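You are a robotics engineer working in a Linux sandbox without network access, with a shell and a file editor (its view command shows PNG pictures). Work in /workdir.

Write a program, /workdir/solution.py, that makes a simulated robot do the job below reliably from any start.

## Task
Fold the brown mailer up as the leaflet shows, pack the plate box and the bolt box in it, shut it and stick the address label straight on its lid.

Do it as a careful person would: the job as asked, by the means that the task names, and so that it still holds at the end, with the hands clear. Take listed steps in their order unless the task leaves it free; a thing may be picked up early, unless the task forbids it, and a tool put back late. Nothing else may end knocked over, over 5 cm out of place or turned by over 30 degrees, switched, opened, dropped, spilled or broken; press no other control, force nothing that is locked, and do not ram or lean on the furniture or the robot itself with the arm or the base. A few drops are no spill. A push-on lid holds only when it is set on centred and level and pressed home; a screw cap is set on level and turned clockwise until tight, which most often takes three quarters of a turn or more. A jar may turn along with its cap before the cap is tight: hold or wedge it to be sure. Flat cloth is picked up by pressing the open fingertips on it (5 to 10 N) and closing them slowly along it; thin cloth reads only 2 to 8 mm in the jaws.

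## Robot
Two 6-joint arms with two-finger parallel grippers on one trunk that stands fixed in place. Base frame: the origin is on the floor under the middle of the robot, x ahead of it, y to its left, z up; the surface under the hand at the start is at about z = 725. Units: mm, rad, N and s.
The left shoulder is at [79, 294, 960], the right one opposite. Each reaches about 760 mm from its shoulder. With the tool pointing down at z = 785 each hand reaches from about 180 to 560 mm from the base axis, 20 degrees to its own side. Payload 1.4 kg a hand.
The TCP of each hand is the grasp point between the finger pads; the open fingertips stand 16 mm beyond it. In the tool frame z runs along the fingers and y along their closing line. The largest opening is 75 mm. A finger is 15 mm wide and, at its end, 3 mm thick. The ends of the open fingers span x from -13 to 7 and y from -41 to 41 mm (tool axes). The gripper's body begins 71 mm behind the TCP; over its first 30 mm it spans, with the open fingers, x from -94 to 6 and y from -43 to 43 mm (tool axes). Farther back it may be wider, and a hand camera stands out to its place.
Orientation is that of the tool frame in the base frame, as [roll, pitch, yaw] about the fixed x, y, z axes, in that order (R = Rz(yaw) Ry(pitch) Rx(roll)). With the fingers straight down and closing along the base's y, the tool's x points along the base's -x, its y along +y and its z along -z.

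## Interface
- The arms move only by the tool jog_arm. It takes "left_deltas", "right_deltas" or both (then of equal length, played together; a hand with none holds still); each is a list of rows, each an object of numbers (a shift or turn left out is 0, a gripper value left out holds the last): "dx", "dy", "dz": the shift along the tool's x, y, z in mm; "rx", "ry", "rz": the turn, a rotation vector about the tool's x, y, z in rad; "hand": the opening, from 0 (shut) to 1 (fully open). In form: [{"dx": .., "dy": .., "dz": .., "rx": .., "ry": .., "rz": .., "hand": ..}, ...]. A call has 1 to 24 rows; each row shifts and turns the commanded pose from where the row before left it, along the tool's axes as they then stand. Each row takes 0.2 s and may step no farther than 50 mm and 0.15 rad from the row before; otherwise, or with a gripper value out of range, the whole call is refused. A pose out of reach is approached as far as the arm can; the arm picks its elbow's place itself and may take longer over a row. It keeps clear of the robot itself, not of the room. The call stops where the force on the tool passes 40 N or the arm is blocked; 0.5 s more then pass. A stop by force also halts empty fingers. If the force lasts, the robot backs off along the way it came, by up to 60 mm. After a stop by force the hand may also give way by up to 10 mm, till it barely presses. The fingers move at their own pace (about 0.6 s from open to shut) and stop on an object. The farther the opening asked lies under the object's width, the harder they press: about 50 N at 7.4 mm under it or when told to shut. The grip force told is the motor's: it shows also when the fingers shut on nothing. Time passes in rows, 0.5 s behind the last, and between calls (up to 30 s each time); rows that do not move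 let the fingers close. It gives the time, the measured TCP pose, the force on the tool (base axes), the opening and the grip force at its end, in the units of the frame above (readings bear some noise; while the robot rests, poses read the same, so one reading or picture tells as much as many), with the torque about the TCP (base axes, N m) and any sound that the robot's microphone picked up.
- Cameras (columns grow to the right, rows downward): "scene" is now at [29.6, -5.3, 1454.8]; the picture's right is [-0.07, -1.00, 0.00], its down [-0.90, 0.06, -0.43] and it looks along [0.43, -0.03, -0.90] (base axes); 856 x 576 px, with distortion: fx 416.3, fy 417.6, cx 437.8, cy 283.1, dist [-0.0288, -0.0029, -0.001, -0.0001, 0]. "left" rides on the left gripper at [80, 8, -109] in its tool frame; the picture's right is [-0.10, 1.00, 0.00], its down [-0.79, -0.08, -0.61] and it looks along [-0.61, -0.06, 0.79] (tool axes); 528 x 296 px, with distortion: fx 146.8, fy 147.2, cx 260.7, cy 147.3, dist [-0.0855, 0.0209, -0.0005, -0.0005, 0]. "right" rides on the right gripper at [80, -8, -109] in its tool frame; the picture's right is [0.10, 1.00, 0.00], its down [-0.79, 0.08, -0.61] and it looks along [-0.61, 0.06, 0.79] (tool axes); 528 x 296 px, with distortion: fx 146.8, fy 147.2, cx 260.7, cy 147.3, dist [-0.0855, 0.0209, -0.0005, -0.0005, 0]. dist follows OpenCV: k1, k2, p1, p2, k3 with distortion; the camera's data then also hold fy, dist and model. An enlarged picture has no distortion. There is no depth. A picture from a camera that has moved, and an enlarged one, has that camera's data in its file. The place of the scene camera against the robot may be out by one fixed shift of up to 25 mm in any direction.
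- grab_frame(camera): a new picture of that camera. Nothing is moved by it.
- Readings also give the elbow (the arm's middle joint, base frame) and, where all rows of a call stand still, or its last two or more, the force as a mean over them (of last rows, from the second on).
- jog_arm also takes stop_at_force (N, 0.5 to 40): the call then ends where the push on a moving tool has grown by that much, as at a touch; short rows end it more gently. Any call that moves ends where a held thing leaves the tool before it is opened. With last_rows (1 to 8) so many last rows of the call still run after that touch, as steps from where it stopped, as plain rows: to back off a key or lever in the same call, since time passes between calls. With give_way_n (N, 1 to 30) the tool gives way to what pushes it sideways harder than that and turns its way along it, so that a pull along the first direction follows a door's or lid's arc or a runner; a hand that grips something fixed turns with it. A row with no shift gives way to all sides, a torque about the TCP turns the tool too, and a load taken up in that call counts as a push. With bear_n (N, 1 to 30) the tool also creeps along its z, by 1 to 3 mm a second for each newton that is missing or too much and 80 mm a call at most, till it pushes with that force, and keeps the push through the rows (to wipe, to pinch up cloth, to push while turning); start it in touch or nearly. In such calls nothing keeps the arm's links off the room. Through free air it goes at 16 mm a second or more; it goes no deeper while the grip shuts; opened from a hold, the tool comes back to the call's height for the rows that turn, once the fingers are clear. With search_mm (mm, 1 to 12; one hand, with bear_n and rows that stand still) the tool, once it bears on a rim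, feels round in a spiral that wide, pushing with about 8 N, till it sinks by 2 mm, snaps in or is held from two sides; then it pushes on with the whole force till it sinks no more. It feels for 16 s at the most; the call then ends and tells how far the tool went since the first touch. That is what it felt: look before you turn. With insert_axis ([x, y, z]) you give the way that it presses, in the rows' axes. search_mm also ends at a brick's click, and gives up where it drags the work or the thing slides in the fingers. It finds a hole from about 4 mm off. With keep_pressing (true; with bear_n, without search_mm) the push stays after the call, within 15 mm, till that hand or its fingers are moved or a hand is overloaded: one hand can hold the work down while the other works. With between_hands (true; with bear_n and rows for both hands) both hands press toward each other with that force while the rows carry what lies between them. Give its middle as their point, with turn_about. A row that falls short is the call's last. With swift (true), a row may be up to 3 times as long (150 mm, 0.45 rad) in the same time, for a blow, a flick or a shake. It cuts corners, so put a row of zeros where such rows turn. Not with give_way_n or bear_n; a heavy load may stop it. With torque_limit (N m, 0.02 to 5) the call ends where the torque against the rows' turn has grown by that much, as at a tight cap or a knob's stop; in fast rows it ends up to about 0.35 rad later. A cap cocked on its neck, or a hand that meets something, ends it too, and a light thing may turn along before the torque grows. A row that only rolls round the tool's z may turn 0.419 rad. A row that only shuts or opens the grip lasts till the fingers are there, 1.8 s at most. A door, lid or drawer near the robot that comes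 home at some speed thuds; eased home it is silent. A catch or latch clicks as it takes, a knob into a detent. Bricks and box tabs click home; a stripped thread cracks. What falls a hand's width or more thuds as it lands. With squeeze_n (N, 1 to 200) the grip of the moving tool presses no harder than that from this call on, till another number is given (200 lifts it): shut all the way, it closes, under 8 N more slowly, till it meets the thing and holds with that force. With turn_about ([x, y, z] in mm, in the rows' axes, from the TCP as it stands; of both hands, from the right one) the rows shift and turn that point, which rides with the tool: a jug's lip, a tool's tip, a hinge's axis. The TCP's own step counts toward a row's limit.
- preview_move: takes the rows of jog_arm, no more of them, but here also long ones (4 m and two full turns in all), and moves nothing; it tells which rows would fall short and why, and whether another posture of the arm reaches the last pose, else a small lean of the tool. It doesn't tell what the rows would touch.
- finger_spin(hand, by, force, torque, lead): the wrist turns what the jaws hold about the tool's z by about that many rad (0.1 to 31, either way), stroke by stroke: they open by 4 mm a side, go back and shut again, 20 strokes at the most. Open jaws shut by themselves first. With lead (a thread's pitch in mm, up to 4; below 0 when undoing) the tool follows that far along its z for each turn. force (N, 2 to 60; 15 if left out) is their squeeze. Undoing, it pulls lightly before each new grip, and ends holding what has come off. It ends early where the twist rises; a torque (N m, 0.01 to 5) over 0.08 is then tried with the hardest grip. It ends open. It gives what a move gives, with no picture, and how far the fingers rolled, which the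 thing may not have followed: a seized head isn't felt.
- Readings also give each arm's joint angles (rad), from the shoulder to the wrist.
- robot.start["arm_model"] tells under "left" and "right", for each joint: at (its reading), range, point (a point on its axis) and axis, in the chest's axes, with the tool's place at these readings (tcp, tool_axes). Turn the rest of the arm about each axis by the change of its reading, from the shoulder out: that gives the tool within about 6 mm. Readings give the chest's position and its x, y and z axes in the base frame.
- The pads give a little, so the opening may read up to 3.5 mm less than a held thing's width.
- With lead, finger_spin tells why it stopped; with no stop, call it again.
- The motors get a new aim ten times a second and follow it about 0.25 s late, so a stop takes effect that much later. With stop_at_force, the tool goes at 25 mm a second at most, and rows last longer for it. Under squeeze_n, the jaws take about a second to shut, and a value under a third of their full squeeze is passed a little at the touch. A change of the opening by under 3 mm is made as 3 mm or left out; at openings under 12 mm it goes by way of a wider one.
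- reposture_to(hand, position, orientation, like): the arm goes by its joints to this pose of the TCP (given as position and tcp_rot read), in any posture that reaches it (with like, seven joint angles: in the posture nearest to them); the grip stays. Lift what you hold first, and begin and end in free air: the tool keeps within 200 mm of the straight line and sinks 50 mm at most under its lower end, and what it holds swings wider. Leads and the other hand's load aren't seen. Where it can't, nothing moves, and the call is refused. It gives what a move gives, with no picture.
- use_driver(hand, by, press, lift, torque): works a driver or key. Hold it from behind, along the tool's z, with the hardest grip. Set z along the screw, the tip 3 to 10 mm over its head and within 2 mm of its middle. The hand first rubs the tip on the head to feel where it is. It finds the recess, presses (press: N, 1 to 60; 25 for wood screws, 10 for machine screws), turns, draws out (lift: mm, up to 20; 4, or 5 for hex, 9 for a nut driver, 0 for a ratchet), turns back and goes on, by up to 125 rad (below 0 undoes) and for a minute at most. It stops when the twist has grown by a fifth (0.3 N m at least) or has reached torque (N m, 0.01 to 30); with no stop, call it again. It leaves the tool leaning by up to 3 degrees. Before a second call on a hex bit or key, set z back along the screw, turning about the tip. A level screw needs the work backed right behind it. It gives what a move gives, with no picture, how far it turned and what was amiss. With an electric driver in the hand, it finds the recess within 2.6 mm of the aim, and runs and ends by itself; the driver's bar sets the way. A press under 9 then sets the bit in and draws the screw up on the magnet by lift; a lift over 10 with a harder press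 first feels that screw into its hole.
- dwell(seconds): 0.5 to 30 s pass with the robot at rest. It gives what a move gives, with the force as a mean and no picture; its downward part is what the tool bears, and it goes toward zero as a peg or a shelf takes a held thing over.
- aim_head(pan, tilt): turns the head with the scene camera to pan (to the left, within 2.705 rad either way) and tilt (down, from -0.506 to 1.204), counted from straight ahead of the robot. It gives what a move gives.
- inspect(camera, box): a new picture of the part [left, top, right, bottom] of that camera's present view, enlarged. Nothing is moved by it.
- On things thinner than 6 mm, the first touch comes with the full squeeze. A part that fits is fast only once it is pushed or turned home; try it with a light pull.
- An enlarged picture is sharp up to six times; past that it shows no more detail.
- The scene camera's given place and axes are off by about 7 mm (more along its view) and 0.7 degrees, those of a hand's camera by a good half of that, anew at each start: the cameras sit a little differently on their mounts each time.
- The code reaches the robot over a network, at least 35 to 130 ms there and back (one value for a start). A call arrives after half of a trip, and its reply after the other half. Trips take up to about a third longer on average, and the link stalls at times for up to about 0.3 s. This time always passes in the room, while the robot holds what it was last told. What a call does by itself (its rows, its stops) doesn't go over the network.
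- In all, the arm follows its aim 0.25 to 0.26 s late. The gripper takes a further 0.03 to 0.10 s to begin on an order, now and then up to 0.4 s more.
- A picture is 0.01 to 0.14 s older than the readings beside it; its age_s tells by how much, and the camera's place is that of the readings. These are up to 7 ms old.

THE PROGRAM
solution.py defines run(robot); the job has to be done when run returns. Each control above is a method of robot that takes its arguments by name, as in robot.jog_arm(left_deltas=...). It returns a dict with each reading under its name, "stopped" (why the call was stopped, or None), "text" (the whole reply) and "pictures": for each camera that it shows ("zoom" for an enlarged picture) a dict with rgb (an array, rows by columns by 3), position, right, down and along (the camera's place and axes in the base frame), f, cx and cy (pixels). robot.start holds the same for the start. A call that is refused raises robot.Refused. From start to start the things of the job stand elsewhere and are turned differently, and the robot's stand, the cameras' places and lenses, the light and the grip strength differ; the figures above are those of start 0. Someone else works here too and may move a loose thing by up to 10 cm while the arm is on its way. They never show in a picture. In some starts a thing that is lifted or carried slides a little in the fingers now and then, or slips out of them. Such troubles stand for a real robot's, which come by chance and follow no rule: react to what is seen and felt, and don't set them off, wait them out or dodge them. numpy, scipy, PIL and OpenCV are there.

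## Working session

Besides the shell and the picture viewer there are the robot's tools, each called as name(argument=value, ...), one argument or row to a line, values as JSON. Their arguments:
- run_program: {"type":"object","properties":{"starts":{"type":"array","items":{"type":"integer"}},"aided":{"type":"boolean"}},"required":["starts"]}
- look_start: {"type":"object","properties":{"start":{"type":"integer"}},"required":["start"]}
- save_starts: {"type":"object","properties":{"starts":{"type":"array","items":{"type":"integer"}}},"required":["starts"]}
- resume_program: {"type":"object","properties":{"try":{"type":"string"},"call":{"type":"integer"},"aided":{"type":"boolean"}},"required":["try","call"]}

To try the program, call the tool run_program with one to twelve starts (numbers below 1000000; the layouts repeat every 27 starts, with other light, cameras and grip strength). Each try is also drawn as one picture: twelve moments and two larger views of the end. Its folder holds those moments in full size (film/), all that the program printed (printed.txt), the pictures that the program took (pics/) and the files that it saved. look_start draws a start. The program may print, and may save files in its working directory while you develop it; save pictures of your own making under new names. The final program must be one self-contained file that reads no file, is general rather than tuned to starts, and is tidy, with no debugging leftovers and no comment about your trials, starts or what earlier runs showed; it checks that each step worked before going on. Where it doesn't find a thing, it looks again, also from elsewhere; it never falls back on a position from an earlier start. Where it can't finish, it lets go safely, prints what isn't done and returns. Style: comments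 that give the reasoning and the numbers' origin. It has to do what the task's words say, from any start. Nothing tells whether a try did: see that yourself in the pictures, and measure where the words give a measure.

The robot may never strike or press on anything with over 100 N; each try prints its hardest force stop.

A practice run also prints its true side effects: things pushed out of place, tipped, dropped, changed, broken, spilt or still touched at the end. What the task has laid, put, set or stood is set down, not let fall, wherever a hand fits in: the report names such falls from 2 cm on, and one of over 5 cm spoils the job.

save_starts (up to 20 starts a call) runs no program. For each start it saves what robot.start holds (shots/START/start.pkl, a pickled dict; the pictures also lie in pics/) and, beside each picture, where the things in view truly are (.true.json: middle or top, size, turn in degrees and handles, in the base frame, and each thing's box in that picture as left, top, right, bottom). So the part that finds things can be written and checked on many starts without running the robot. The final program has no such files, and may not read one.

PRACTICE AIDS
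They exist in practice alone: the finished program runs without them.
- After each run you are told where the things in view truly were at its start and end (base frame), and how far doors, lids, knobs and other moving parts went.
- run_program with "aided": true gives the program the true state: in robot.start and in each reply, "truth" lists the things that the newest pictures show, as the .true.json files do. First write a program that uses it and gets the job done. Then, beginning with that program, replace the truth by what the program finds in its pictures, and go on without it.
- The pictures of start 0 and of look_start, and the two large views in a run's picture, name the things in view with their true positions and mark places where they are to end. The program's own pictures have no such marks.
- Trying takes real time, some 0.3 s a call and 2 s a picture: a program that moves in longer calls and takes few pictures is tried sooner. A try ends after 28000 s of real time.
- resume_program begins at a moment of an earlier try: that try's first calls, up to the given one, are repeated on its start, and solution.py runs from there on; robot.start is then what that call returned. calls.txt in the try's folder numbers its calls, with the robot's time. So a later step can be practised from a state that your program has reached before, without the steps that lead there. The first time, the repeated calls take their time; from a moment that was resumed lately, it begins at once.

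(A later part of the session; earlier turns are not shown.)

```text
truly, parts that move: brown mailer right lid wing turns from 90 (shut) to 0 (open) degrees: 0 at the start, -9.6 to 146.3 on the way, 89.1 at the end; brown mailer right back ear turns from 90 (shut) to 0 (open) degrees: 0 at the start, -3.7 to 159.8 on the way, 89.6 at the end; brown mailer lid turns from 90 (shut) to 0 (open) degrees: -0 at the start, -38.6 to 91 on the way, 91 at the end; brown mailer left inner wall turns from 90 (shut) to 0 (open) degrees: 0 at the start, 0 to 122.3 on the way, 95.3 at the end; brown mailer left wall top turns from 90 (shut) to 0 (open) degrees: 0 at the start, -0.2 to 86.8 on the way, 84 at the end; brown mailer left back ear turns from 90 (shut) to 0 (open) degrees: 0 at the start, -3.7 to 160.4 on the way, 89.6 at the end; brown mailer tuck flap turns from 90 (shut) to 0 (open) degrees: -0 at the start, -7.8 to 134.1 on the way, 88.6 at the end; brown mailer back wall turns from 90 (shut) to 0 (open) degrees: -0 at the start, -0 to 91.2 on the way, 91.2 at the end

start 186: the program ran to its end; ended at 2322 s after 1344 calls; force stops 1, the hardest at 40 N; side effects: none; picture: runs/141_start186/film.png
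truly, at the start (base frame, mm): brown mailer middle [474.0, 97.0, 726.0], turned -69.0 degrees; plate box middle [411.0, 535.0, 735.0], turned 168.0 degrees; brown mailer inside top [478.0, 99.0, 728.0], turned -69.0 degrees; bolt box middle [541.0, 372.0, 734.0], turned -50.0 degrees; address label middle [538.0, -265.0, 800.0], turned -59.0 degrees; brown mailer front wall middle [388.0, 63.0, 726.0], turned to 0.0 degrees (shut 90.0, open 0.0); brown mailer right front ear middle [437.0, -59.0, 726.0], turned to -0.0 degrees (shut 90.0, open 0.0); brown mailer left inner wall middle [398.0, 292.0, 726.0], turned to 0.0 degrees (shut 90.0, open 0.0); brown mailer left wall top middle [410.0, 260.0, 726.0], turned to 0.0 degrees (shut 90.0, open 0.0); brown mailer left front ear middle [340.0, 187.0, 726.0], turned to -0.0 degrees (shut 90.0, open 0.0); brown mailer left outer wall middle [423.0, 228.0, 726.0], turned to 0.0 degrees (shut 90.0, open 0.0); brown mailer right outer wall middle [525.0, -33.0, 726.0], turned to 0.0 degrees (shut 90.0, open 0.0); brown mailer right wall top middle [538.0, -65.0, 726.0], turned to 0.0 degrees (shut 90.0, open 0.0); brown mailer left back ear middle [511.0, 254.0, 726.0], turned to 0.0 degrees (shut 90.0, open 0.0); brown mailer right inner wall middle [550.0, -97.0, 726.0], turned to 0.0 degrees (shut 90.0, open 0.0); brown mailer right back ear middle [608.0, 8.0, 726.0], turned to 0.0 degrees (shut 90.0, open 0.0)
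truly, at the end (base frame, mm): brown mailer middle [401.0, 6.0, 726.0], turned -104.0 degrees; plate box middle [411.0, 535.0, 735.0], turned 168.0 degrees; brown mailer inside top [405.0, 5.0, 728.0], turned -104.0 degrees; bolt box middle [541.0, 372.0, 734.0], turned -50.0 degrees; address label middle [538.0, -265.0, 800.0], turned -59.0 degrees; brown mailer right inner wall middle [350.0, -196.0, 735.0], turned to 15.4 degrees (shut 90.0, open 0.0); brown mailer right lid wing middle [471.0, -137.0, 842.0], turned to 1.2 degrees (shut 90.0, open 0.0); brown mailer right wall top middle [358.0, -164.0, 727.0], turned to 0.2 degrees (shut 90.0, open 0.0); brown mailer left inner wall middle [433.0, 129.0, 811.0], turned to 64.0 degrees (shut 90.0, open 0.0); brown mailer left wall top middle [437.0, 145.0, 782.0], turned to 4.4 degrees (shut 90.0, open 0.0); brown mailer right back ear middle [440.0, -141.0, 754.0], turned to 1.1 degrees (shut 90.0, open 0.0); brown mailer right front ear middle [302.0, -106.0, 756.0], turned to -1.0 degrees (shut 90.0, open 0.0); brown mailer left front ear middle [389.0, 119.0, 762.0], turned to 85.4 degrees (shut 90.0, open 0.0); brown mailer right outer wall middle [367.0, -130.0, 727.0], turned to 0.0 degrees (shut 90.0, open 0.0); brown mailer left outer wall middle [433.0, 127.0, 753.0], turned to 57.0 degrees (shut 90.0, open 0.0); label feeder middle [577.0, -242.0, 762.0], turned -59.0 degrees
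truly, parts that move: brown mailer front wall turns from 90 (shut) to 0 (open) degrees: 0 at the start, 0 to 133.8 on the way, 78.4 at the end; brown mailer right front ear turns from 90 (shut) to 0 (open) degrees: -0 at the start, -11.5 to -0 on the way, -1 at the end; brown mailer left inner wall turns from 90 (shut) to 0 (open) degrees: 0 at the start, 0 to 107.7 on the way, 64 at the end; brown mailer left wall top turns from 90 (shut) to 0 (open) degrees: 0 at the start, -2.7 to 20.5 on the way, 4.4 at the end; brown mailer left front ear turns from 90 (shut) to 0 (open) degrees: -0 at the start, -1.7 to 156.1 on the way, 85.4 at the end; brown mailer left outer wall turns from 90 (shut) to 0 (open) degrees: 0 at the start, -3.3 to 99.3 on the way, 57 at the end; brown mailer right outer wall turns from 90 (shut) to 0 (open) degrees: 0 at the start, -0.1 to 2 on the way, 0 at the end; brown mailer right wall top turns from 90 (shut) to 0 (open) degrees: 0 at the start, -0.2 to 1.9 on the way, 0.2 at the end
Backing out at 564 s: stopped in row 8 (right hand): the arm was blocked; the commanded pose is now the measured one
Backing out at 1146 s: the side wall is not between the fingers
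Backing out at 1441 s: the tabs do not click
Backing out at 1765 s: the tabs do not click
Backing out at 2002 s: the tabs do not click
Backing out at 2298 s: the tabs do not click
Stopped: the left side wall is not locked. Not done: fold the left side, fold the right side, pack the boxes, shut the box, stick the label on.

start 187: the program ran to its end; ended at 2078 s after 1076 calls; force stops 0; side effects: none; picture: runs/141_start187/film.png
truly, at the start (base frame, mm): brown mailer middle [445.0, 136.0, 726.0], turned -92.0 degrees; plate box middle [441.0, 571.0, 735.0], turned -131.0 degrees; brown mailer inside top [449.0, 136.0, 728.0], turned -92.0 degrees; bolt box middle [590.0, 327.0, 734.0], turned -3.0 degrees; address label middle [565.0, -279.0, 800.0], turned -70.0 degrees; brown mailer right front ear middle [348.0, 7.0, 726.0], turned to -0.0 degrees (shut 90.0, open 0.0); brown mailer right wall top middle [438.0, -39.0, 726.0], turned to 0.0 degrees (shut 90.0, open 0.0); brown mailer right outer wall middle [439.0, -4.0, 726.0], turned to 0.0 degrees (shut 90.0, open 0.0); brown mailer right inner wall middle [437.0, -73.0, 726.0], turned to 0.0 degrees (shut 90.0, open 0.0); brown mailer front wall middle [352.0, 139.0, 726.0], turned to 0.0 degrees (shut 90.0, open 0.0); brown mailer left front ear middle [358.0, 272.0, 726.0], turned to -0.0 degrees (shut 90.0, open 0.0); brown mailer left outer wall middle [450.0, 276.0, 726.0], turned to 0.0 degrees (shut 90.0, open 0.0); brown mailer left wall top middle [451.0, 311.0, 726.0], turned to 0.0 degrees (shut 90.0, open 0.0); brown mailer left inner wall middle [452.0, 345.0, 726.0], turned to 0.0 degrees (shut 90.0, open 0.0); brown mailer right back ear middle [531.0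, 0.0, 726.0], turned to 0.0 degrees (shut 90.0, open 0.0); brown mailer left back ear middle [541.0, 265.0, 726.0], turned to 0.0 degrees (shut 90.0, open 0.0)
truly, at the end (base frame, mm): brown mailer middle [431.0, -44.0, 726.0], turned -75.0 degrees; address label middle [427.0, -51.0, 789.0], turned -72.0 degrees; brown mailer right front ear middle [426.0, -155.0, 757.0], turned to 89.5 degrees (shut 90.0, open 0.0); brown mailer right wall top middle [460.0, -146.0, 790.0], turned to 87.5 degrees (shut 90.0, open 0.0); brown mailer right outer wall middle [460.0, -149.0, 758.0], turned to 89.6 degrees (shut 90.0, open 0.0); brown mailer right lid wing middle [458.0, -138.0, 764.0], turned to 89.1 degrees (shut 90.0, open 0.0); brown mailer right inner wall middle [458.0, -142.0, 759.0], turned to 91.9 degrees (shut 90.0, open 0.0); label feeder middle [607.0, -263.0, 762.0], turned -70.0 degrees; brown mailer left wall top middle [403.0, 57.0, 790.0], turned to 88.5 degrees (shut 90.0, open 0.0); brown mailer front wall middle [372.0, -61.0, 758.0], turned to 89.2 degrees (shut 90.0, open 0.0); brown mailer tuck flap middle [375.0, -60.0, 757.0], turned to 88.6 degrees (shut 90.0, open 0.0); brown mailer left outer wall middle [403.0, 61.0, 758.0], turned to 89.6 degrees (shut 90.0, open 0.0); brown mailer lid middle [432.0, -44.0, 787.0], turned to 91.0 degrees (shut 90.0, open 0.0); brown mailer left front ear middle [370.0, 48.0, 757.0], turned to 89.5 degrees (shut 90.0, open 0.0); brown mailer left inner wall middle [404.0, 54.0, 759.0], turned to 90.8 degrees (shut 90.0, open 0.0); brown mailer left lid wing middle [406.0, 50.0, 764.0], turned to 89.1 degrees (shut 90.0, open 0.0)
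truly, parts that move: brown mailer right front ear turns from 90 (shut) to 0 (open) degrees: -0 at the start, -1.4 to 157.8 on the way, 89.5 at the end; brown mailer right wall top turns from 90 (shut) to 0 (open) degrees: 0 at the start, -0.1 to 90.2 on the way, 87.5 at the end; brown mailer right outer wall turns from 90 (shut) to 0 (open) degrees: 0 at the start, 0 to 90.5 on the way, 89.6 at the end; brown mailer right inner wall turns from 90 (shut) to 0 (open) degrees: 0 at the start, 0 to 133.2 on the way, 91.9 at the end; brown mailer front wall turns from 90 (shut) to 0 (open) degrees: 0 at the start, 0 to 134.9 on the way, 89.2 at the end; brown mailer left front ear turns from 90 (shut) to 0 (open) degrees: -0 at the start, -5.3 to 153 on the way, 89.5 at the end; brown mailer left outer wall turns from 90 (shut) to 0 (open) degrees: 0 at the start, -0.1 to 93 on the way, 89.6 at the end; brown mailer left wall top turns from 90 (shut) to 0 (open) degrees: 0 at the start, -0.1 to 92.8 on the way, 88.5 at the end
Backing out at 906 s: right hand out of reach, approached as far as the arm can: row 1
Backing out at 1853 s: stopped in row 12 (left hand): the arm was blocked; the commanded pose is now the measured one

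start 188: the program ran to its end; ended at 2002 s after 997 calls; force stops 0; side effects: none; picture: runs/141_start188/film.png
truly, at the start (base frame, mm): brown mailer middle [352.0, 109.0, 726.0], turned -55.0 degrees; plate box middle [269.0, 583.0, 735.0], turned 71.0 degrees; brown mailer inside top [355.0, 111.0, 728.0], turned -55.0 degrees; bolt box middle [511.0, 440.0, 734.0], turned -35.0 degrees; address label middle [458.0, -201.0, 800.0], turned -88.0 degrees; brown mailer front wall middle [276.0, 56.0, 726.0], turned to 0.0 degrees (shut 90.0, open 0.0); brown mailer left back ear middle [351.0, 270.0, 726.0], turned to 0.0 degrees (shut 90.0, open 0.0); brown mailer right front ear middle [354.0, -52.0, 726.0], turned to -0.0 degrees (shut 90.0, open 0.0); brown mailer left wall top middle [251.0, 252.0, 726.0], turned to 0.0 degrees (shut 90.0, open 0.0); brown mailer left inner wall middle [231.0, 280.0, 726.0], turned to 0.0 degrees (shut 90.0, open 0.0); brown mailer left outer wall middle [271.0, 223.0, 726.0], turned to 0.0 degrees (shut 90.0, open 0.0); brown mailer left lid wing middle [434.0, 315.0, 726.0], turned to 0.0 degrees (shut 90.0, open 0.0); brown mailer left front ear middle [201.0, 164.0, 726.0], turned to -0.0 degrees (shut 90.0, open 0.0); brown mailer right outer wall middle [433.0, -5.0, 726.0], turned to 0.0 degrees (shut 90.0, open 0.0); brown mailer right wall top middle [453.0, -34.0, 726.0], turned to 0.0 degrees (shut 90.0, open 0.0); brown mailer back wall middle [428.0, 163.0, 726.0], turned to -0.0 degrees (shut 90.0, open 0.0)
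truly, at the end (base frame, mm): brown mailer middle [461.0, 123.0, 726.0], turned -71.0 degrees; bolt box middle [548.0, 183.0, 734.0], turned -71.0 degrees; address label middle [458.0, 115.0, 789.0], turned -73.0 degrees; brown mailer left wall top middle [427.0, 222.0, 790.0], turned to 89.8 degrees (shut 90.0, open 0.0); brown mailer left front ear middle [395.0, 211.0, 757.0], turned to 89.5 degrees (shut 90.0, open 0.0); brown mailer left outer wall middle [426.0, 225.0, 758.0], turned to 89.6 degrees (shut 90.0, open 0.0); brown mailer left lid wing middle [430.0, 215.0, 764.0], turned to 89.1 degrees (shut 90.0, open 0.0); brown mailer left inner wall middle [429.0, 219.0, 759.0], turned to 89.5 degrees (shut 90.0, open 0.0); label feeder middle [504.0, -200.0, 762.0], turned -88.0 degrees; brown mailer lid middle [462.0, 123.0, 787.0], turned to 91.0 degrees (shut 90.0, open 0.0); brown mailer front wall middle [403.0, 103.0, 758.0], turned to 89.2 degrees (shut 90.0, open 0.0); brown mailer tuck flap middle [406.0, 104.0, 757.0], turned to 88.6 degrees (shut 90.0, open 0.0); brown mailer back wall middle [519.0, 142.0, 758.0], turned to 91.2 degrees (shut 90.0, open 0.0)
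truly, parts that move: brown mailer front wall turns from 90 (shut) to 0 (open) degrees: 0 at the start, 0 to 133.7 on the way, 89.2 at the end; brown mailer left back ear turns from 90 (shut) to 0 (open) degrees: 0 at the start, -4.5 to 152.3 on the way, 89.6 at the end; brown mailer right front ear turns from 90 (shut) to 0 (open) degrees: -0 at the start, -0.5 to 163.1 on the way, 89.5 at the end; brown mailer left wall top turns from 90 (shut) to 0 (open) degrees: 0 at the start, 0 to 92.4 on the way, 89.8 at the end; brown mailer left inner wall turns from 90 (shut) to 0 (open) degrees: 0 at the start, 0 to 122.1 on the way, 89.5 at the end; brown mailer left outer wall turns from 90 (shut) to 0 (open) degrees: 0 at the start, -0.1 to 94.1 on the way, 89.6 at the end; brown mailer left lid wing turns from 90 (shut) to 0 (open) degrees: 0 at the start, 0 to 145.9 on the way, 89.1 at the end; brown mailer left front ear turns from 90 (shut) to 0 (open) degrees: -0 at the start, -0.5 to 153 on the way, 89.5 at the end
Backing out at 621 s: stopped in row 1 (right hand): the arm was blocked (hand on something outside); the commanded pose is now the measured one
```

```bash
cd /workdir
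ls runs/141_start188/film runs/141_start186/film; wc -l src/*.py
```

```text
runs/141_start186/film:
00_0s.png
01_112s.png
02_340s.png
03_494s.png
04_735s.png
05_910s.png
06_1132s.png
07_1404s.png
08_1719s.png
09_1850s.png
10_2103s.png
11_2322s.png

runs/141_start188/film:
00_0s.png
01_173s.png
02_483s.png
03_869s.png
04_1088s.png
05_1423s.png
06_1506s.png
07_1601s.png
08_1640s.png
09_1772s.png
10_1905s.png
11_2002s.png
   281 src/a_base.py
   108 src/b_mailer.py
   191 src/c_rig.py
   324 src/d_see.py
   136 src/e_things.py
    52 src/f_label.py
   249 src/g_moves.py
   250 src/m_job.py
   294 src/n_place.py
   294 src/o_fold.py
   228 src/p_pack.py
    58 src/q_shut.py
   136 src/r_label.py
   184 src/s_steps.py
    14 src/z_run.py
  2799 total
```

View /workdir/runs/141_start188/film.png

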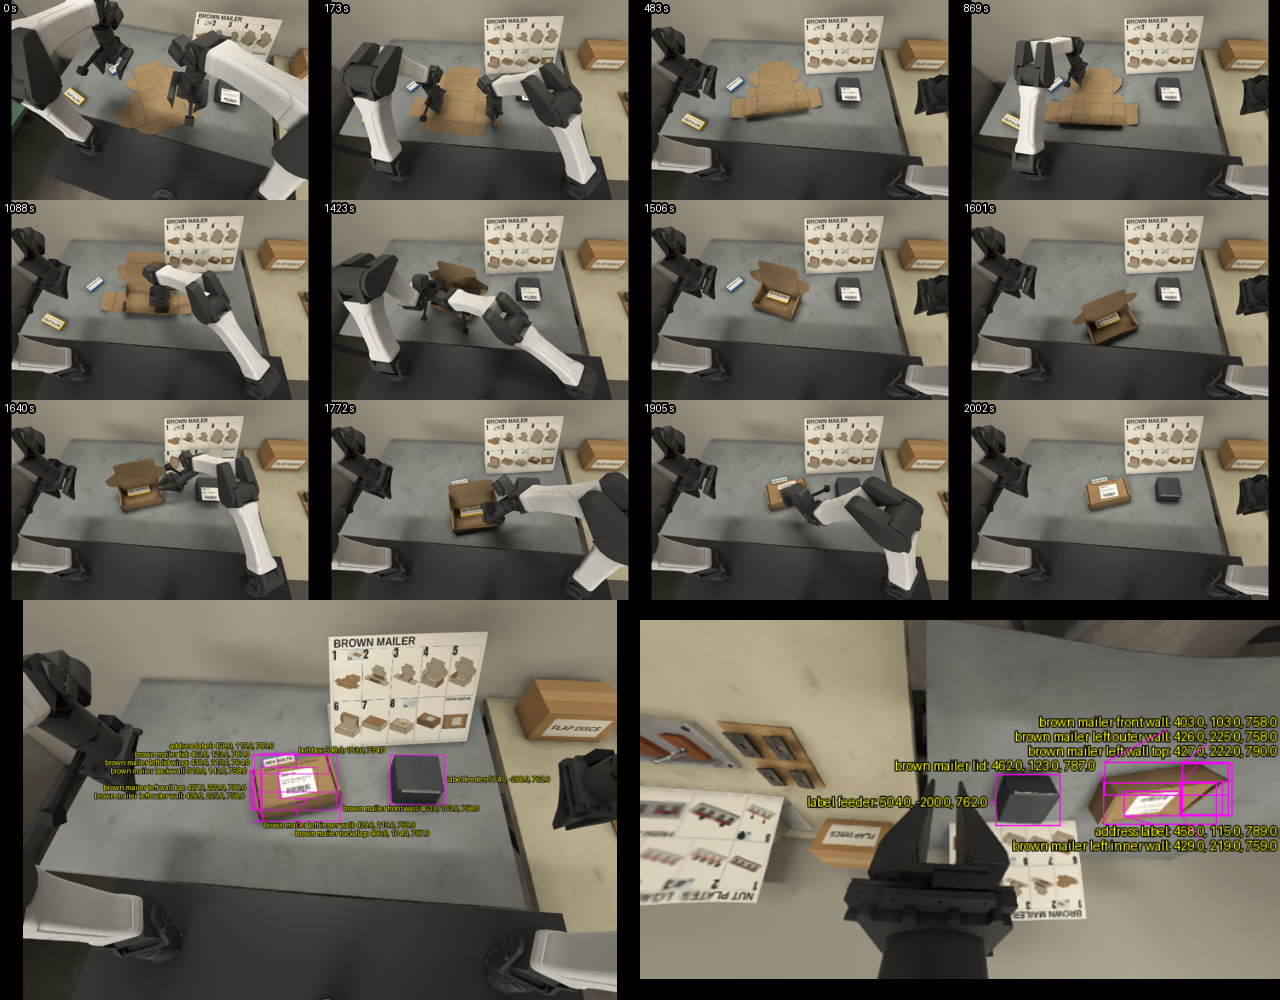

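View /workdir/runs/141_start186/film.png

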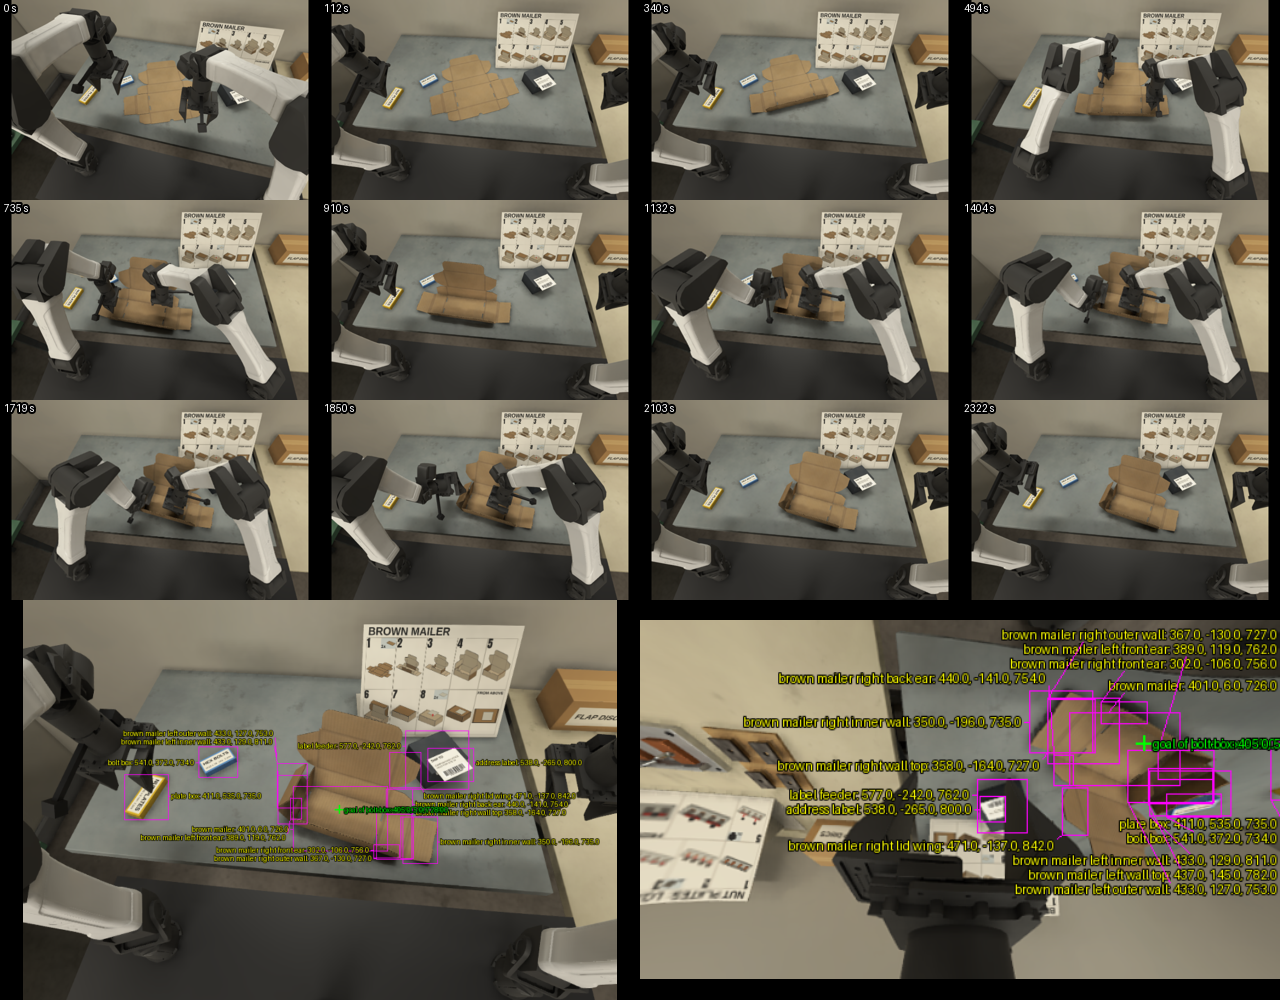

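```bash
cd /workdir; cat src/p_pack.py
```

```text
    # ------------------------------------------------------------ packing

    def remember(self, name, block):
        """Notes where a thing is. What lies in or on the mailer is in nothing's way."""
        self.blocks[name] = block
        self.things.pop(name, None)
        if not self.contains(block):
            self.things[name] = block.points()
            if name == "label":
                self.things["feeder"] = Block(block(0, FEEDER_BEHIND, -FEEDER[2] / 2), block.R, FEEDER).points()

    def contains(self, block):
        return (np.abs(self.mailer.local(block.centre)[:2]) < (100, 60)).all()

    def sight(self, names, camera="scene"):
        """Looks for the named things. Gives those that the camera does not show."""
        missing, card = [], Card(self.mailer, self.angles)
        view = self.view(camera, hidden_by=card) if names else None
        for name in names:
            block = locate_thing(view, name, self.table + FEEDER[2] * (name == "label"))
            if block is None:
                missing.append(name)
                continue
            if self.contains(block):
                # There it lies on the mailer's floor or lid, and so elsewhere on the same line of sight.
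                z = self.table + (LABEL_SPOT[2] if name == "label" else CARD + block.size[2] / 2)
                block = Block(view.on_level(view.project(block.centre), z)[0], block.R, block.size)
            if camera == "scene":
                block = fit_block(self.view(camera, block.points(), card), name, block, (5, 5, 0, 0, 0, 3), (6, 4, 3, 2, 2))[0]
            if name not in self.blocks or np.linalg.norm(block.centre - self.blocks[name].centre) > 4:
                self.note(f"sight {name} {camera} {block.centre} {block.yaw:.1f} local {self.mailer.local(block.centre)} {wrap(2 * (block.yaw - self.mailer.yaw)) / 2:.1f}")
            self.remember(name, block)
        return missing

    def survey(self, names):
        """Finds the named things, moving the arms out of the camera's way as need be."""
        for aside in (400, 120, 560):
            for hand in {"right" if name == "label" else "left" for name in names} - {self.holding}:
                self.travel(hand, self.home(hand, aside))
            names = self.sight(names)
            if not names:
                return
        for name in names:
            if name not in self.blocks or not self.peep(name):
                raise GiveUp(f"the {name} is not to be seen")

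    def peep(self, name):
        """Looks with a hand's camera round where a thing was last seen; the standing lid may hide it."""
        hand = "right" if name == "label" else "left"
        if hand == self.holding:
            self.release()
        tree, upright = self.obstacles(), ATTITUDES[ATTITUDES[:, 2, 2] < -0.85]
        for shift in ((0, 0), (60, 0), (-60, 0), (0, 80), (0, -80)):
            aims = [Aim(self.blocks[name].centre + vec(*shift, height), R, OPEN) for R in upright for height in (90, 140)]
            room = np.minimum(self.clearance(hand, aims, tree), 200 * self.rig.margin(hand, *stack(aims)))
            if room.max() > 15:
                self.travel(hand, aims[np.argmax(np.minimum(room, 30) - [30 * aim.R[2, 2] for aim in aims])])
                self.rig.wait(0.5)
                if not self.sight([name], hand):
                    return True
        return False

    def shove(self, name, shifts):
        """Draws a box along by a fingertip on its top, by the first of the `shifts` for which the arm has room."""
        block, cloud = self.blocks[name], self.things.pop(name, None)
        tree, top, best = self.obstacles(), block(0, 0, block.size[2] / 2), (-np.inf,)
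        fingers = [Aim(top, R, 0, at=fingertip(R, UP, -2)) for R in ATTITUDES[ATTITUDES[:, 2, 2] < -0.6]]
        for shift in shifts:
            steps = np.linspace(0, 1, int(np.linalg.norm(shift) / 25) + 2)[:, None] * shift
            stages = [[aim.moved(step) for aim in fingers] for step in (45 * UP, *steps, shift + 30 * UP)]
            room = np.min([np.minimum(100 * self.rig.margin("left", *stack(aims)), self.clearance("left", aims, tree) + 8) for aims in stages], 0)
            choice = np.argmax(np.minimum(room, 20) - [15 * aim.R[2, 2] for aim in fingers])
            best = max(best, (room[choice], [fingers[choice].moved(step) for step in steps]), key=lambda option: option[0])
            if best[0] > 12:
                break
        aims = best[1]
        self.note(f"shove {name} {aims[-1].point - top} room {best[0]:.0f}")
        if cloud is not None:
            self.things[name] = cloud
        self.travel("left", aims[0].moved(45 * UP))
        self.draw({"left": aims})
        self.remember(name, Block(block.centre + aims[-1].point - top, block.R, block.size))

    def fetch(self, name):
        """Draws a box that cannot be gripped where it lies to a free place, about 400 mm from the arm's foot."""
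        cloud, centre = self.things.pop(name), self.blocks[name].centre
        tree, self.things[name] = self.obstacles(), cloud

        def worth(shift):
            free = [min(tree.query(cloud[::3] + part * shift)[0].min(), 60) for part in (0.1, 0.3, 0.5, 0.7, 1)]
            off = abs(np.linalg.norm((centre + shift - self.rig.arms["left"].foot)[:2]) - 400)
            return 10 * min(*free, 15) + 2 * free[-1] - off - 5 * max(self.edge + 15 - cloud[:, 0].min() - shift[0], 0)
        shifts = [length * vec(cos(a), sin(a), 0) for length in (50, 90, 130) for a in range(0, 360, 20)]
        self.shove(name, sorted(shifts, key=worth, reverse=True)[:5])
        self.park()
        self.review()

    def choose_grip(self, name):
        """The left hand's grip (an aim in the box's own axes) and the box's turn in the mailer that leave
        most room, and the room that the grip has on the table."""
        block, best, cloud = self.blocks[name], (-np.inf,), self.things.pop(name)
        tree, way = self.obstacles(), lowering(name)
        for lean, end, along in itertools.product(range(-40, 41, 10), (0, 180), (-20, -10, 0, 10, 20)):
            grip = box_grip(name, lean, end, along)
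            picks = [grip.placed(block).moved(up * UP) for up in (0, 60)]
            room = min(self.clearance("left", picks, tree, table=False).min(), 100 * self.reach("left", picks))
            for flip in (0, 180):
                puts = [grip.placed(Block(place.centre, place.R @ yawed(flip), place.size)).moved(0, block.size[1] + 4) for place in way]
                rooms = room, self.room("left", puts, LID), 4 * self.room("left", puts, PANELS) + 20
                score = sum(min(r, 25) + 4 * min(r - 10, 0) for r in rooms) - 0.2 * abs(along) - 0.15 * abs(lean)
                best = max(best, (score, grip, yawed(flip), room), key=lambda option: option[0])
        self.note("grip", name, f"score {best[0]:.0f} room {best[3]:.0f}", best[1].point, best[1].R[:, 2] * 10)
        self.things[name] = cloud
        return best[1:]

    def take_up(self, hand, held, origin, manner):
        self.carried = Carried(hand, held, origin, manner)
        self.rig.arms[hand].load = np.array([(*p, 5) for p in held.points(20)])

    def unload(self):
        self.rig.arms[self.carried.hand].load, self.carried = np.zeros((0, 4)), None

    def put_back(self):
        hand, _, origin, _ = self.carried
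        self.travel(hand, origin.moved(30 * UP, 0))
        self.rig.go({hand: origin.moved(0, 0)}, step=8)
        self.unload()
        self.rig.open(hand, origin.opening)
        self.let_go(hand, 50)

    def pick(self, name):
        """Makes room for the box in the mailer's place, then grips and lifts it."""
        rig, fetched, way = self.rig, 0, lowering(name)
        for _ in range(6):
            self.arrange(*[{"left": [box_grip(name, lean, end, 0).placed(place) for place in way[::2]]} for lean in (-20, 0, 20) for end in (0, 180)])
            self.release()
            self.look()
            self.survey([name])
            if self.contains(self.blocks[name]):
                raise Blocked(f"the {name} is in the mailer")
            block, (grip, flip, room) = self.blocks[name], self.choose_grip(name)
            if room < 8 - 4 * fetched:
                self.fetch(name)
                fetched += 1
                continue
            self.travel("left", grip.placed(block).moved(50 * UP))
            mend = rig.settle("left", grip.placed(block).moved(50 * UP))
            view = self.view("left")
            seen, matched, _ = fit_block(view, name, block, (8, 8, 0, 0, 0, 4))
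            self.note(f"hover {(seen.centre - block.centre) * 10} {seen.yaw - block.yaw:.1f} share {matched:.2f}")
            self.seen_block(view, seen)
            # Otherwise it has been moved since the scene camera saw it.
            if matched > 0.7:
                break
            self.park()
        else:
            raise Blocked(f"the {name} cannot be gripped")
        origin = mend(grip.placed(seen))
        rig.go({"left": [origin.moved(20 * UP), origin]}, step=10)
        rig.go({"left": [origin.moved(0, 0)] * 6}, squeeze_n=20)
        self.trace("gripped", "left")
        p, R = rig.pose("left")
        self.take_up("left", Block((seen.centre - p) @ R * (1, 0, 1), grip.R.T, seen.size), origin, flip)
        self.check_grip()
        del self.things[name]
        rig.go({"left": origin.moved(30 * UP, 0)}, step=10)

    def check_grip(self):
        # The pads give, so the opening reads up to 3.5 mm less than the box's width (task sheet).
        if abs(self.rig.opening("left") - self.carried.held.size[1] + 1) > 5:
            self.unload()
            raise Blocked("the box is not between the fingers")

    def putting(self, name, held):
        """The aims that lower the carried box into the mailer, if it lies in the hand as `held`."""
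        return [Aim(place.centre, place.R @ self.carried.manner @ held.R.T, 0, at=held.centre) for place in lowering(name)]

    def put_in(self, name):
        rig, held = self.rig, self.carried.held
        self.check_grip()
        self.approach("left", self.putting(name, held)[0].moved(15 * UP))
        self.check_grip()
        # It may have slid and turned between the fingers.
        p, R = rig.pose("left")
        view = self.view("left")
        seen, matched, _ = fit_block(view, name, Block(p + R @ held.centre, R @ held.R, held.size), (12, 1, 4, 1, 6, 1), (20, 12, 8, 5, 3, 2, 2))
        self.note(f"held {held.centre * 10} {(seen.centre - p) @ R * 10} {np.degrees(rotvec(held.R.T @ R.T @ seen.R))} share {matched:.2f}")
        self.seen_block(view, seen)
        if matched > 0.7:
            held = Block((held.centre + ((seen.centre - p) @ R - held.centre) * 0.8) * (1, 0, 1), R.T @ seen.R, held.size)
        aims = [aim.placed(self.mailer) for aim in self.putting(name, held)]
        mend = rig.settle("left", aims[1])
        rig.go({"left": [mend(aim) for aim in aims[2:]]}, step=5)
        self.check_grip()
        self.trace(f"down {self.mailer.local(rig.tip('left', held.centre))}", "left")
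        self.unload()
        self.packed.add(name)
        rig.open("left", held.size[1] + 6)
        last = rig.aims["left"]
        rig.go({"left": [last.moved(25 * last.R @ held.R[:, 2]), mend(aims[0]).moved(0, last.opening)]}, step=10)

    def pack(self, name):
        if self.carried:
            self.check_grip()
            # After a stop it is still in the hand. The mailer may have been moved to where that has no room.
            aims = [aim.placed(self.mailer) for aim in self.putting(name, self.carried.held)]
            if min(100 * self.reach("left", aims), self.clearance("left", aims, self.obstacles(card=False)).min() + 10) < 5:
                self.put_back()
        elif self.contains(self.blocks[name]):
            self.hold_wall("right")
            self.shove(name, [(self.mailer(lowering(name)[-1].centre * (1, 1.2, 0)) - self.blocks[name].centre) * (1 - UP)])
            self.packed.add(name)
            return
        if not self.carried:
            self.pick(name)
        self.put_in(name)

    def stowed(self, name):
        """Whether the box lies in the mailer, clear of where wings, tuck and second box have to go."""
        if self.carried or self.sight([name]) or self.dry:
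            # The walls may hide it; then it counts that it was let go inside.
            return name in self.packed and not self.carried
        points = self.mailer.local(self.blocks[name].points())
        return np.abs(points[:, 0]).max() < 94 and points[:, 1].max() < 66 and points[:, 1].min() > (5 if name == "plate box" else -54)

    def seen_block(self, view, block):
        pass
```

```bash
cd /workdir; cat src/m_job.py
```

```text
# ---------------------------------------------------------------- the job

# Where fingertips may stand on the card: x from, to, y from, to.
BASE = (-100, 100, -58, 58)
LID = ("lid", "tuck", "left wing", "right wing")
FLAPS = {"left": (-168, -110, -58, 58), "right": (110, 168, -58, 58)}


# A thing in a hand: the thing as a block in the tool's frame, the aim that puts it back, and how it is to be laid.
Carried = namedtuple("Carried", "hand held origin manner")


def stack(aims):
    return np.array([a.tcp for a in aims]), np.array([a.R for a in aims])


def together(*works):
    return {hand: sum((work.get(hand, []) for work in works), []) for hand in HANDS if any(hand in work for work in works)}


def apart(a, b):
    """How far two frames differ (mm), with a degree as the 2 mm that it makes at the box's corners."""
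    return np.linalg.norm(a.origin - b.origin) + 2 * abs(wrap(a.yaw - b.yaw))


def sweep(name, low, high, step=20):
    return [{name: angle} for angle in np.arange(low, high + 1, step)]


class Job:
    def __init__(self, robot):
        self.robot, self.rig = robot, Rig(robot)
        self.table, self.edge = 725.0, 0.0
        self.mailer, self.angles = None, dict.fromkeys(CREASES, np.float64(0))
        self.blocks, self.things = {}, {}
        self.holding, self.carried, self.locked, self.packed, self.tried = None, None, set(), set(), []
        self.random = np.random.default_rng(1)
        self.scene, self.scene_error = robot.start["pictures"]["scene"], (np.eye(3), np.zeros(3))

    # ------------------------------------------------------------ looking

    def view(self, camera, points=None, hidden_by=None):
        """A new picture; with `points` an enlarged one of the part that shows them."""
        rig = self.rig
        error = self.scene_error if camera == "scene" else rig.camera_error(camera, rig.read(camera))
        balls = [arm_balls(rig.arms[h], *rig.pose(h), rig.opening(h), loaded=False) for h in HANDS]
        balls = np.vstack([b[0] for b in balls]), np.concatenate([b[1] for b in balls])
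        if points is None:
            picture = self.robot.grab_frame(camera=camera)["pictures"][camera]
            self.scene = picture if camera == "scene" else self.scene
        else:
            whole = View(self.scene, balls, error)
            pixels = whole.project(points)
            low, high = np.maximum(pixels.min(0) - 20, 0), np.minimum(pixels.max(0) + 20, whole.size - 1)
            picture = self.robot.inspect(camera=camera, box=[int(v) for v in (*low, *high)])["pictures"]["zoom"]
        return View(picture, balls, error, hidden_by)

    def search(self, view):
        """Searches the whole view for the mailer, first within 60 degrees of its last turn; a shut box only
        there, as it looks the same either way round. Gives its place and the share of its outline that shows."""
        turns = [] if self.mailer is None else [self.mailer.yaw + np.arange(-60, 61, 4)]
        best = None, -1
        for yaws in turns + [range(-180, 180, 4)] * int(self.bent("lid") < 45):
            card = Card(locate_card(view, self.angles, self.table, yaws), self.angles)
            card, found, _ = fit_card([view], card, {"place": (15, 4), "camera": (3, 0.3), "back": 3}, (8, 6, 4, 3, 3))
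            self.note(f"search {share(found):.2f} {card.frame.origin} {card.frame.yaw:.0f}")
            best = max(best, (card.frame, share(found)), key=lambda option: option[1])
            if best[1] > 0.5:
                break
        return best

    def find_mailer(self):
        """Searches with the hands out of the way, and with the head turned otherwise if that is not enough."""
        for pan, tilt in ((0.08, 1.05), (0.08, 0.9), (-0.3, 1.05), (0.45, 1.05)):
            self.robot.aim_head(pan=pan, tilt=tilt)
            frame, matched = self.search(self.view("scene"))
            if matched > 0.5:
                self.mailer = frame
                return
        raise GiveUp("the mailer is not to be seen")

    def approach(self, hand, aim):
        """Takes the hand to an aim in the mailer's frame. A mailer that no hand holds may be moved meanwhile."""
        self.travel(hand, aim.placed(self.mailer))
        if self.holding or self.dry:
            return
        view = self.view("scene")
        here = share(fit_card([view], Card(self.mailer, self.angles), {"place": (1.5, 0.5)}, (3, 3))[1])
        self.note(f"approach {here:.2f}")
        if here < 0.6:
            frame, there = self.search(view)
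            moved = there > here + 0.1 and apart(frame, self.mailer) > 8
            self.mailer = frame if moved else self.mailer
            if moved or here < 0.3:
                raise Blocked("the mailer is not where it was")

    def look(self, *doubts, place=(6, 2)):
        """Measures the mailer anew. Each doubt is a list of shapes that some creases may have by now;
        `place` says how far (mm, degrees) it may have moved. Gives the share of its outline that was found."""
        region = self.mailer(np.vstack([card_points({**self.angles, **shape}) for shapes in ([{}], *doubts) for shape in shapes]))
        view = self.view("scene", np.vstack([region + 20 * way for way in np.r_[np.eye(3), -np.eye(3)][[0, 1, 3, 4]]]))
        slack = {"place": place, "camera": (0.7, 0.1), **{name: 2.5 for name in CREASES if name not in locked_shape(self.locked)}}
        card, found, _ = fit_card([view], Card(self.mailer, self.angles), slack, (40, 30, 20, 12, 8, 5, 4, 4))
        for shapes in doubts:
            card = likeliest(view, card, shapes)
        if doubts:
            card, found, _ = fit_card([view], card, {**slack, "place": (3, 1)}, (8, 5, 4, 4))
        self.note(f"look share {share(found):.2f} moved {self.mailer.local(card.frame.origin)[:2]} {card.frame.yaw - self.mailer.yaw:.1f}")
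        self.shown(view, card, doubts)
        # The lid cannot sink past the walls, though from above it may look so.
        self.mailer, self.angles = card.frame, {**card.angles, **locked_shape(self.locked), "lid": min(card.angles["lid"], 91)}
        return share(found)

    def shown(self, view, card, doubts):
        pass

    def viewpoints(self, hand, count):
        """Poses over the blank whose pictures show much of its outline, with the wrist as varied as can be."""
        random, tree, outline = self.random, self.obstacles(), self.mailer(card_points({}))
        options = []
        while len(options) < 150:
            R = pointing(random.uniform(-180, 180), random.uniform(0, 55), random.uniform(-180, 180))
            aim = Aim(self.mailer(random.uniform(-200, 200), random.uniform(-130, 250), random.uniform(60, 140)), R, 0)
            # The hand's camera sits 80 mm out and 109 mm back, and looks 38 degrees across the fingers.
            sight = unit(outline - aim.tcp - R @ vec(80, 0, -109)) @ R
            shown = (np.abs(sight @ vec(0.79, 0, 0.61)) < 0.85 * (sight @ vec(-0.61, 0, 0.79))) & (sight[:, 0] > -0.85)
            if shown.mean() > 0.55 and self.reach(hand, [aim]) > 0.2 and self.clearance(hand, [aim], tree)[0] > 50:
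                options.append(aim)
        joints = self.rig.arms[hand].solve(*stack(options))[0]
        chosen = [int(np.argmax([a.point[2] - 200 * a.R[2, 2] for a in options]))]
        while len(chosen) < count:
            chosen.append(np.linalg.norm(joints[:, None] - joints[chosen], axis=2).min(1).argmax())
        return [options[chosen[0]]] + [options[i] for i in sorted(chosen[1:], key=lambda i: joints[i, 5])]

    def touch_spot(self, hand):
        """Where the hand reaches the blank best; if it hardly does, a spot on the bare table near it."""
        spots = [(x, 0, CARD) for x in range(-200, 201, 25)] + [(x, y, CARD) for x in (-70, 0, 70) for y in range(-90, 271, 30)]
        spots += [(x, y, 0) for x in range(-450, 451, 50) for y in range(-350, 551, 50)]
        aims = [Aim(self.mailer(*spot), pointing(0, 0, 180), 0) for spot in spots]
        bare = np.array([spot[2] == 0 for spot in spots])
        room = np.min([100 * self.rig.margin(hand, *stack(aims)), [aim.point[0] - self.edge - 15 for aim in aims],
                       2 * self.clearance(hand, aims, self.obstacles(card=False), table=False) - 20], 0)
        off_card = self.obstacles().query([aim.point for aim in aims])[0] - 15
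        return aims[np.where(bare, np.minimum(np.minimum(room, off_card), 20) - np.linalg.norm(spots, axis=1) / 100, room).argmax()]

    def calibrate(self):
        """Lets each hand look at the flat blank and touch it. Tells whether the blank lay still meanwhile."""
        calibration, first = Calibration(self.rig, self.mailer), self.mailer
        for hand in HANDS:
            count = 0
            for aim in self.viewpoints(hand, 8):
                self.travel(hand, aim)
                self.rig.wait(0.5)
                view = self.view(hand)
                _, found, covariance = fit_card([view], Card(self.mailer, {}), {"camera": (15, 5)}, (25, 25, 16, 12, 8, 5, 4, 3, 3))
                if share(found) > 0.65:
                    calibration.add_view(hand, view, covariance[-6:, -6:])
                    self.mailer, count = calibration.frame(), count + 1
            if count < 5:
                return False
            # Pictures leave some doubt how far the camera is behind the fingertips; a touch settles it.
            spot = self.touch_spot(hand)
            self.travel(hand, spot.moved(25 * UP))
            # They are right to 4 mm, so a hand that stops higher up has met something else.
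            if self.rig.touch(hand, spot) < spot.point[2] + 5:
                calibration.add_touch(hand, spot.point[2])
                self.mailer = calibration.frame()
            self.let_go(hand)
            self.park()
        if apart(self.search(self.view("scene"))[0], first) > 5:
            return False
        view = self.view("scene", self.mailer(card_points({})))
        fit_card([view], Card(self.mailer, {}), {"camera": (15, 1)}, (40, 30, 16, 12, 8, 5, 4, 3, 3))
        self.scene_error = view.error()
        self.note(f"calibrated misses {np.array([np.linalg.norm(m(calibration.found)) for m, _ in calibration.shots]) * 10} scene {view.eye - view.told[0]} {calibration.found * 10}")
        return True

    # ------------------------------------------------------------ getting about

    def obstacles(self, card=True):
        clouds = list(self.things.values()) + ([self.mailer(card_points(self.angles))] if card and self.mailer is not None else [])
        return cKDTree(np.vstack(clouds + [np.zeros(3)]))

    def clearance(self, hand, aims, tree, table=True):
        """For each aim the arm's least distance from things, table, robot and other arm."""
        opening = self.rig.opening(hand) if aims[-1].opening is None else aims[-1].opening
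        centres, radii = balls = arm_balls(self.rig.arms[hand], *stack(aims), opening)
        free = np.minimum(tree.query(centres)[0] - 3, centres[..., 2] - self.table + 20 * (not table)) - radii
        return np.minimum(free.min(-1), gap(balls, self.rig.balls(OTHER[hand])) - 15)

    def reach(self, hand, aims):
        return self.rig.margin(hand, *stack(aims)).min()

    def room(self, hand, aims, names):
        """How much room (mm) aims in the mailer's frame leave to things and to the named panels.
        The distance from the arm's limits counts too, with 100 mm for a radian."""
        arm, aims = self.rig.arms[hand], [a.placed(self.mailer) for a in aims]
        tree = cKDTree(np.vstack([self.mailer(card_points(self.angles, names)), *self.things.values()]))
        commands = map(np.array, zip(*[arm.command(a) for a in aims]))
        balls = [arm_balls(arm, a.tcp, a.R, a.opening) for a in aims]
        free = min((tree.query(centres)[0] - radii).min() for centres, radii in balls)
        return min(free, 100 * self.reach(hand, aims), 100 * self.rig.margin(hand, *commands).min())

    def home(self, hand, aside=400):
        return Aim(vec(300, -SIDE[hand] * aside, self.table + 230), pointing(0, 10, 180), self.rig.aims[hand].opening)

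    def park(self, aside=400):
        """Takes the hands that hold nothing to the sides, where they hide nothing."""
        for hand in HANDS:
            if hand != self.holding:
                self.travel(hand, self.home(hand, aside))

    def travel(self, hand, goal):
        """Takes a hand that is clear of everything to `goal`. Where something is in the way, three
        waypoints (near the start, halfway, near the goal) are shifted at random till it is passed."""
        rig, random = self.rig, np.random.default_rng(0)
        if np.linalg.norm(goal.point - rig.aims[hand].point) < 1 and np.allclose(goal.R, rig.aims[hand].R):
            return
        tree = self.obstacles()
        start = Aim(rig.aims[hand].point, rig.aims[hand].R, goal.opening, at=rig.aims[hand].at)
        direct = rig.glide(hand, start, goal)
        anchors = start, direct[(len(direct) - 1) // 2], goal
        # Wanted are 20 mm of room, and 0.06 rad to the joints' limits; less will do near an end that has less.
        wants = lambda path: np.c_[20 - self.clearance(hand, path, tree), 300 * (0.06 - rig.margin(hand, *stack(path)))]
        first, last = wants([start, goal]) + 1

        def rate(shifts):
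            stops = [start] + [a.moved(shift) for a, shift in zip(anchors, shifts) if shift.any()] + [goal]
            path = [a for one, two in zip(stops, stops[1:]) for a in rig.glide(hand, one, two)]
            gone = np.arange(len(path))[:, None] * (1.5, 5)
            lack = np.maximum(wants(path) - np.maximum(np.maximum(first - gone, last - gone[::-1]), 0), 0).sum(1)
            return lack.sum() + 3 * lack.max() + 0.01 * np.abs(shifts).sum(), lack.max(), shifts, path
        best = rate(np.zeros((3, 3)))
        for attempt in range(400):
            if best[1] < 0.5 + attempt / 100:
                break
            change = random.normal((0, 0, 0.5), 1, (3, 3)) * random.choice((10, 30, 60)) * (random.random((3, 1)) < 0.6)
            best = min(best, rate(best[2] * (random.random() > 0.1) + change), key=lambda option: option[0])
        self.note(f"travel {hand} attempt {attempt} lack {best[1]:.0f} ends {first} {last}")
        rig.go({hand: best[3]}, step=45, swing=0.145)
        # In free air a hand whose command is known comes within 4 mm of its aim.
        if hand in rig.adrift or np.linalg.norm(rig.tip(hand, goal.at) - goal.point) > 8:
            self.note(f"reset {hand}")
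            rig.reset(hand)
            rig.go({hand: goal})

    def note(self, *text):
        pass
```

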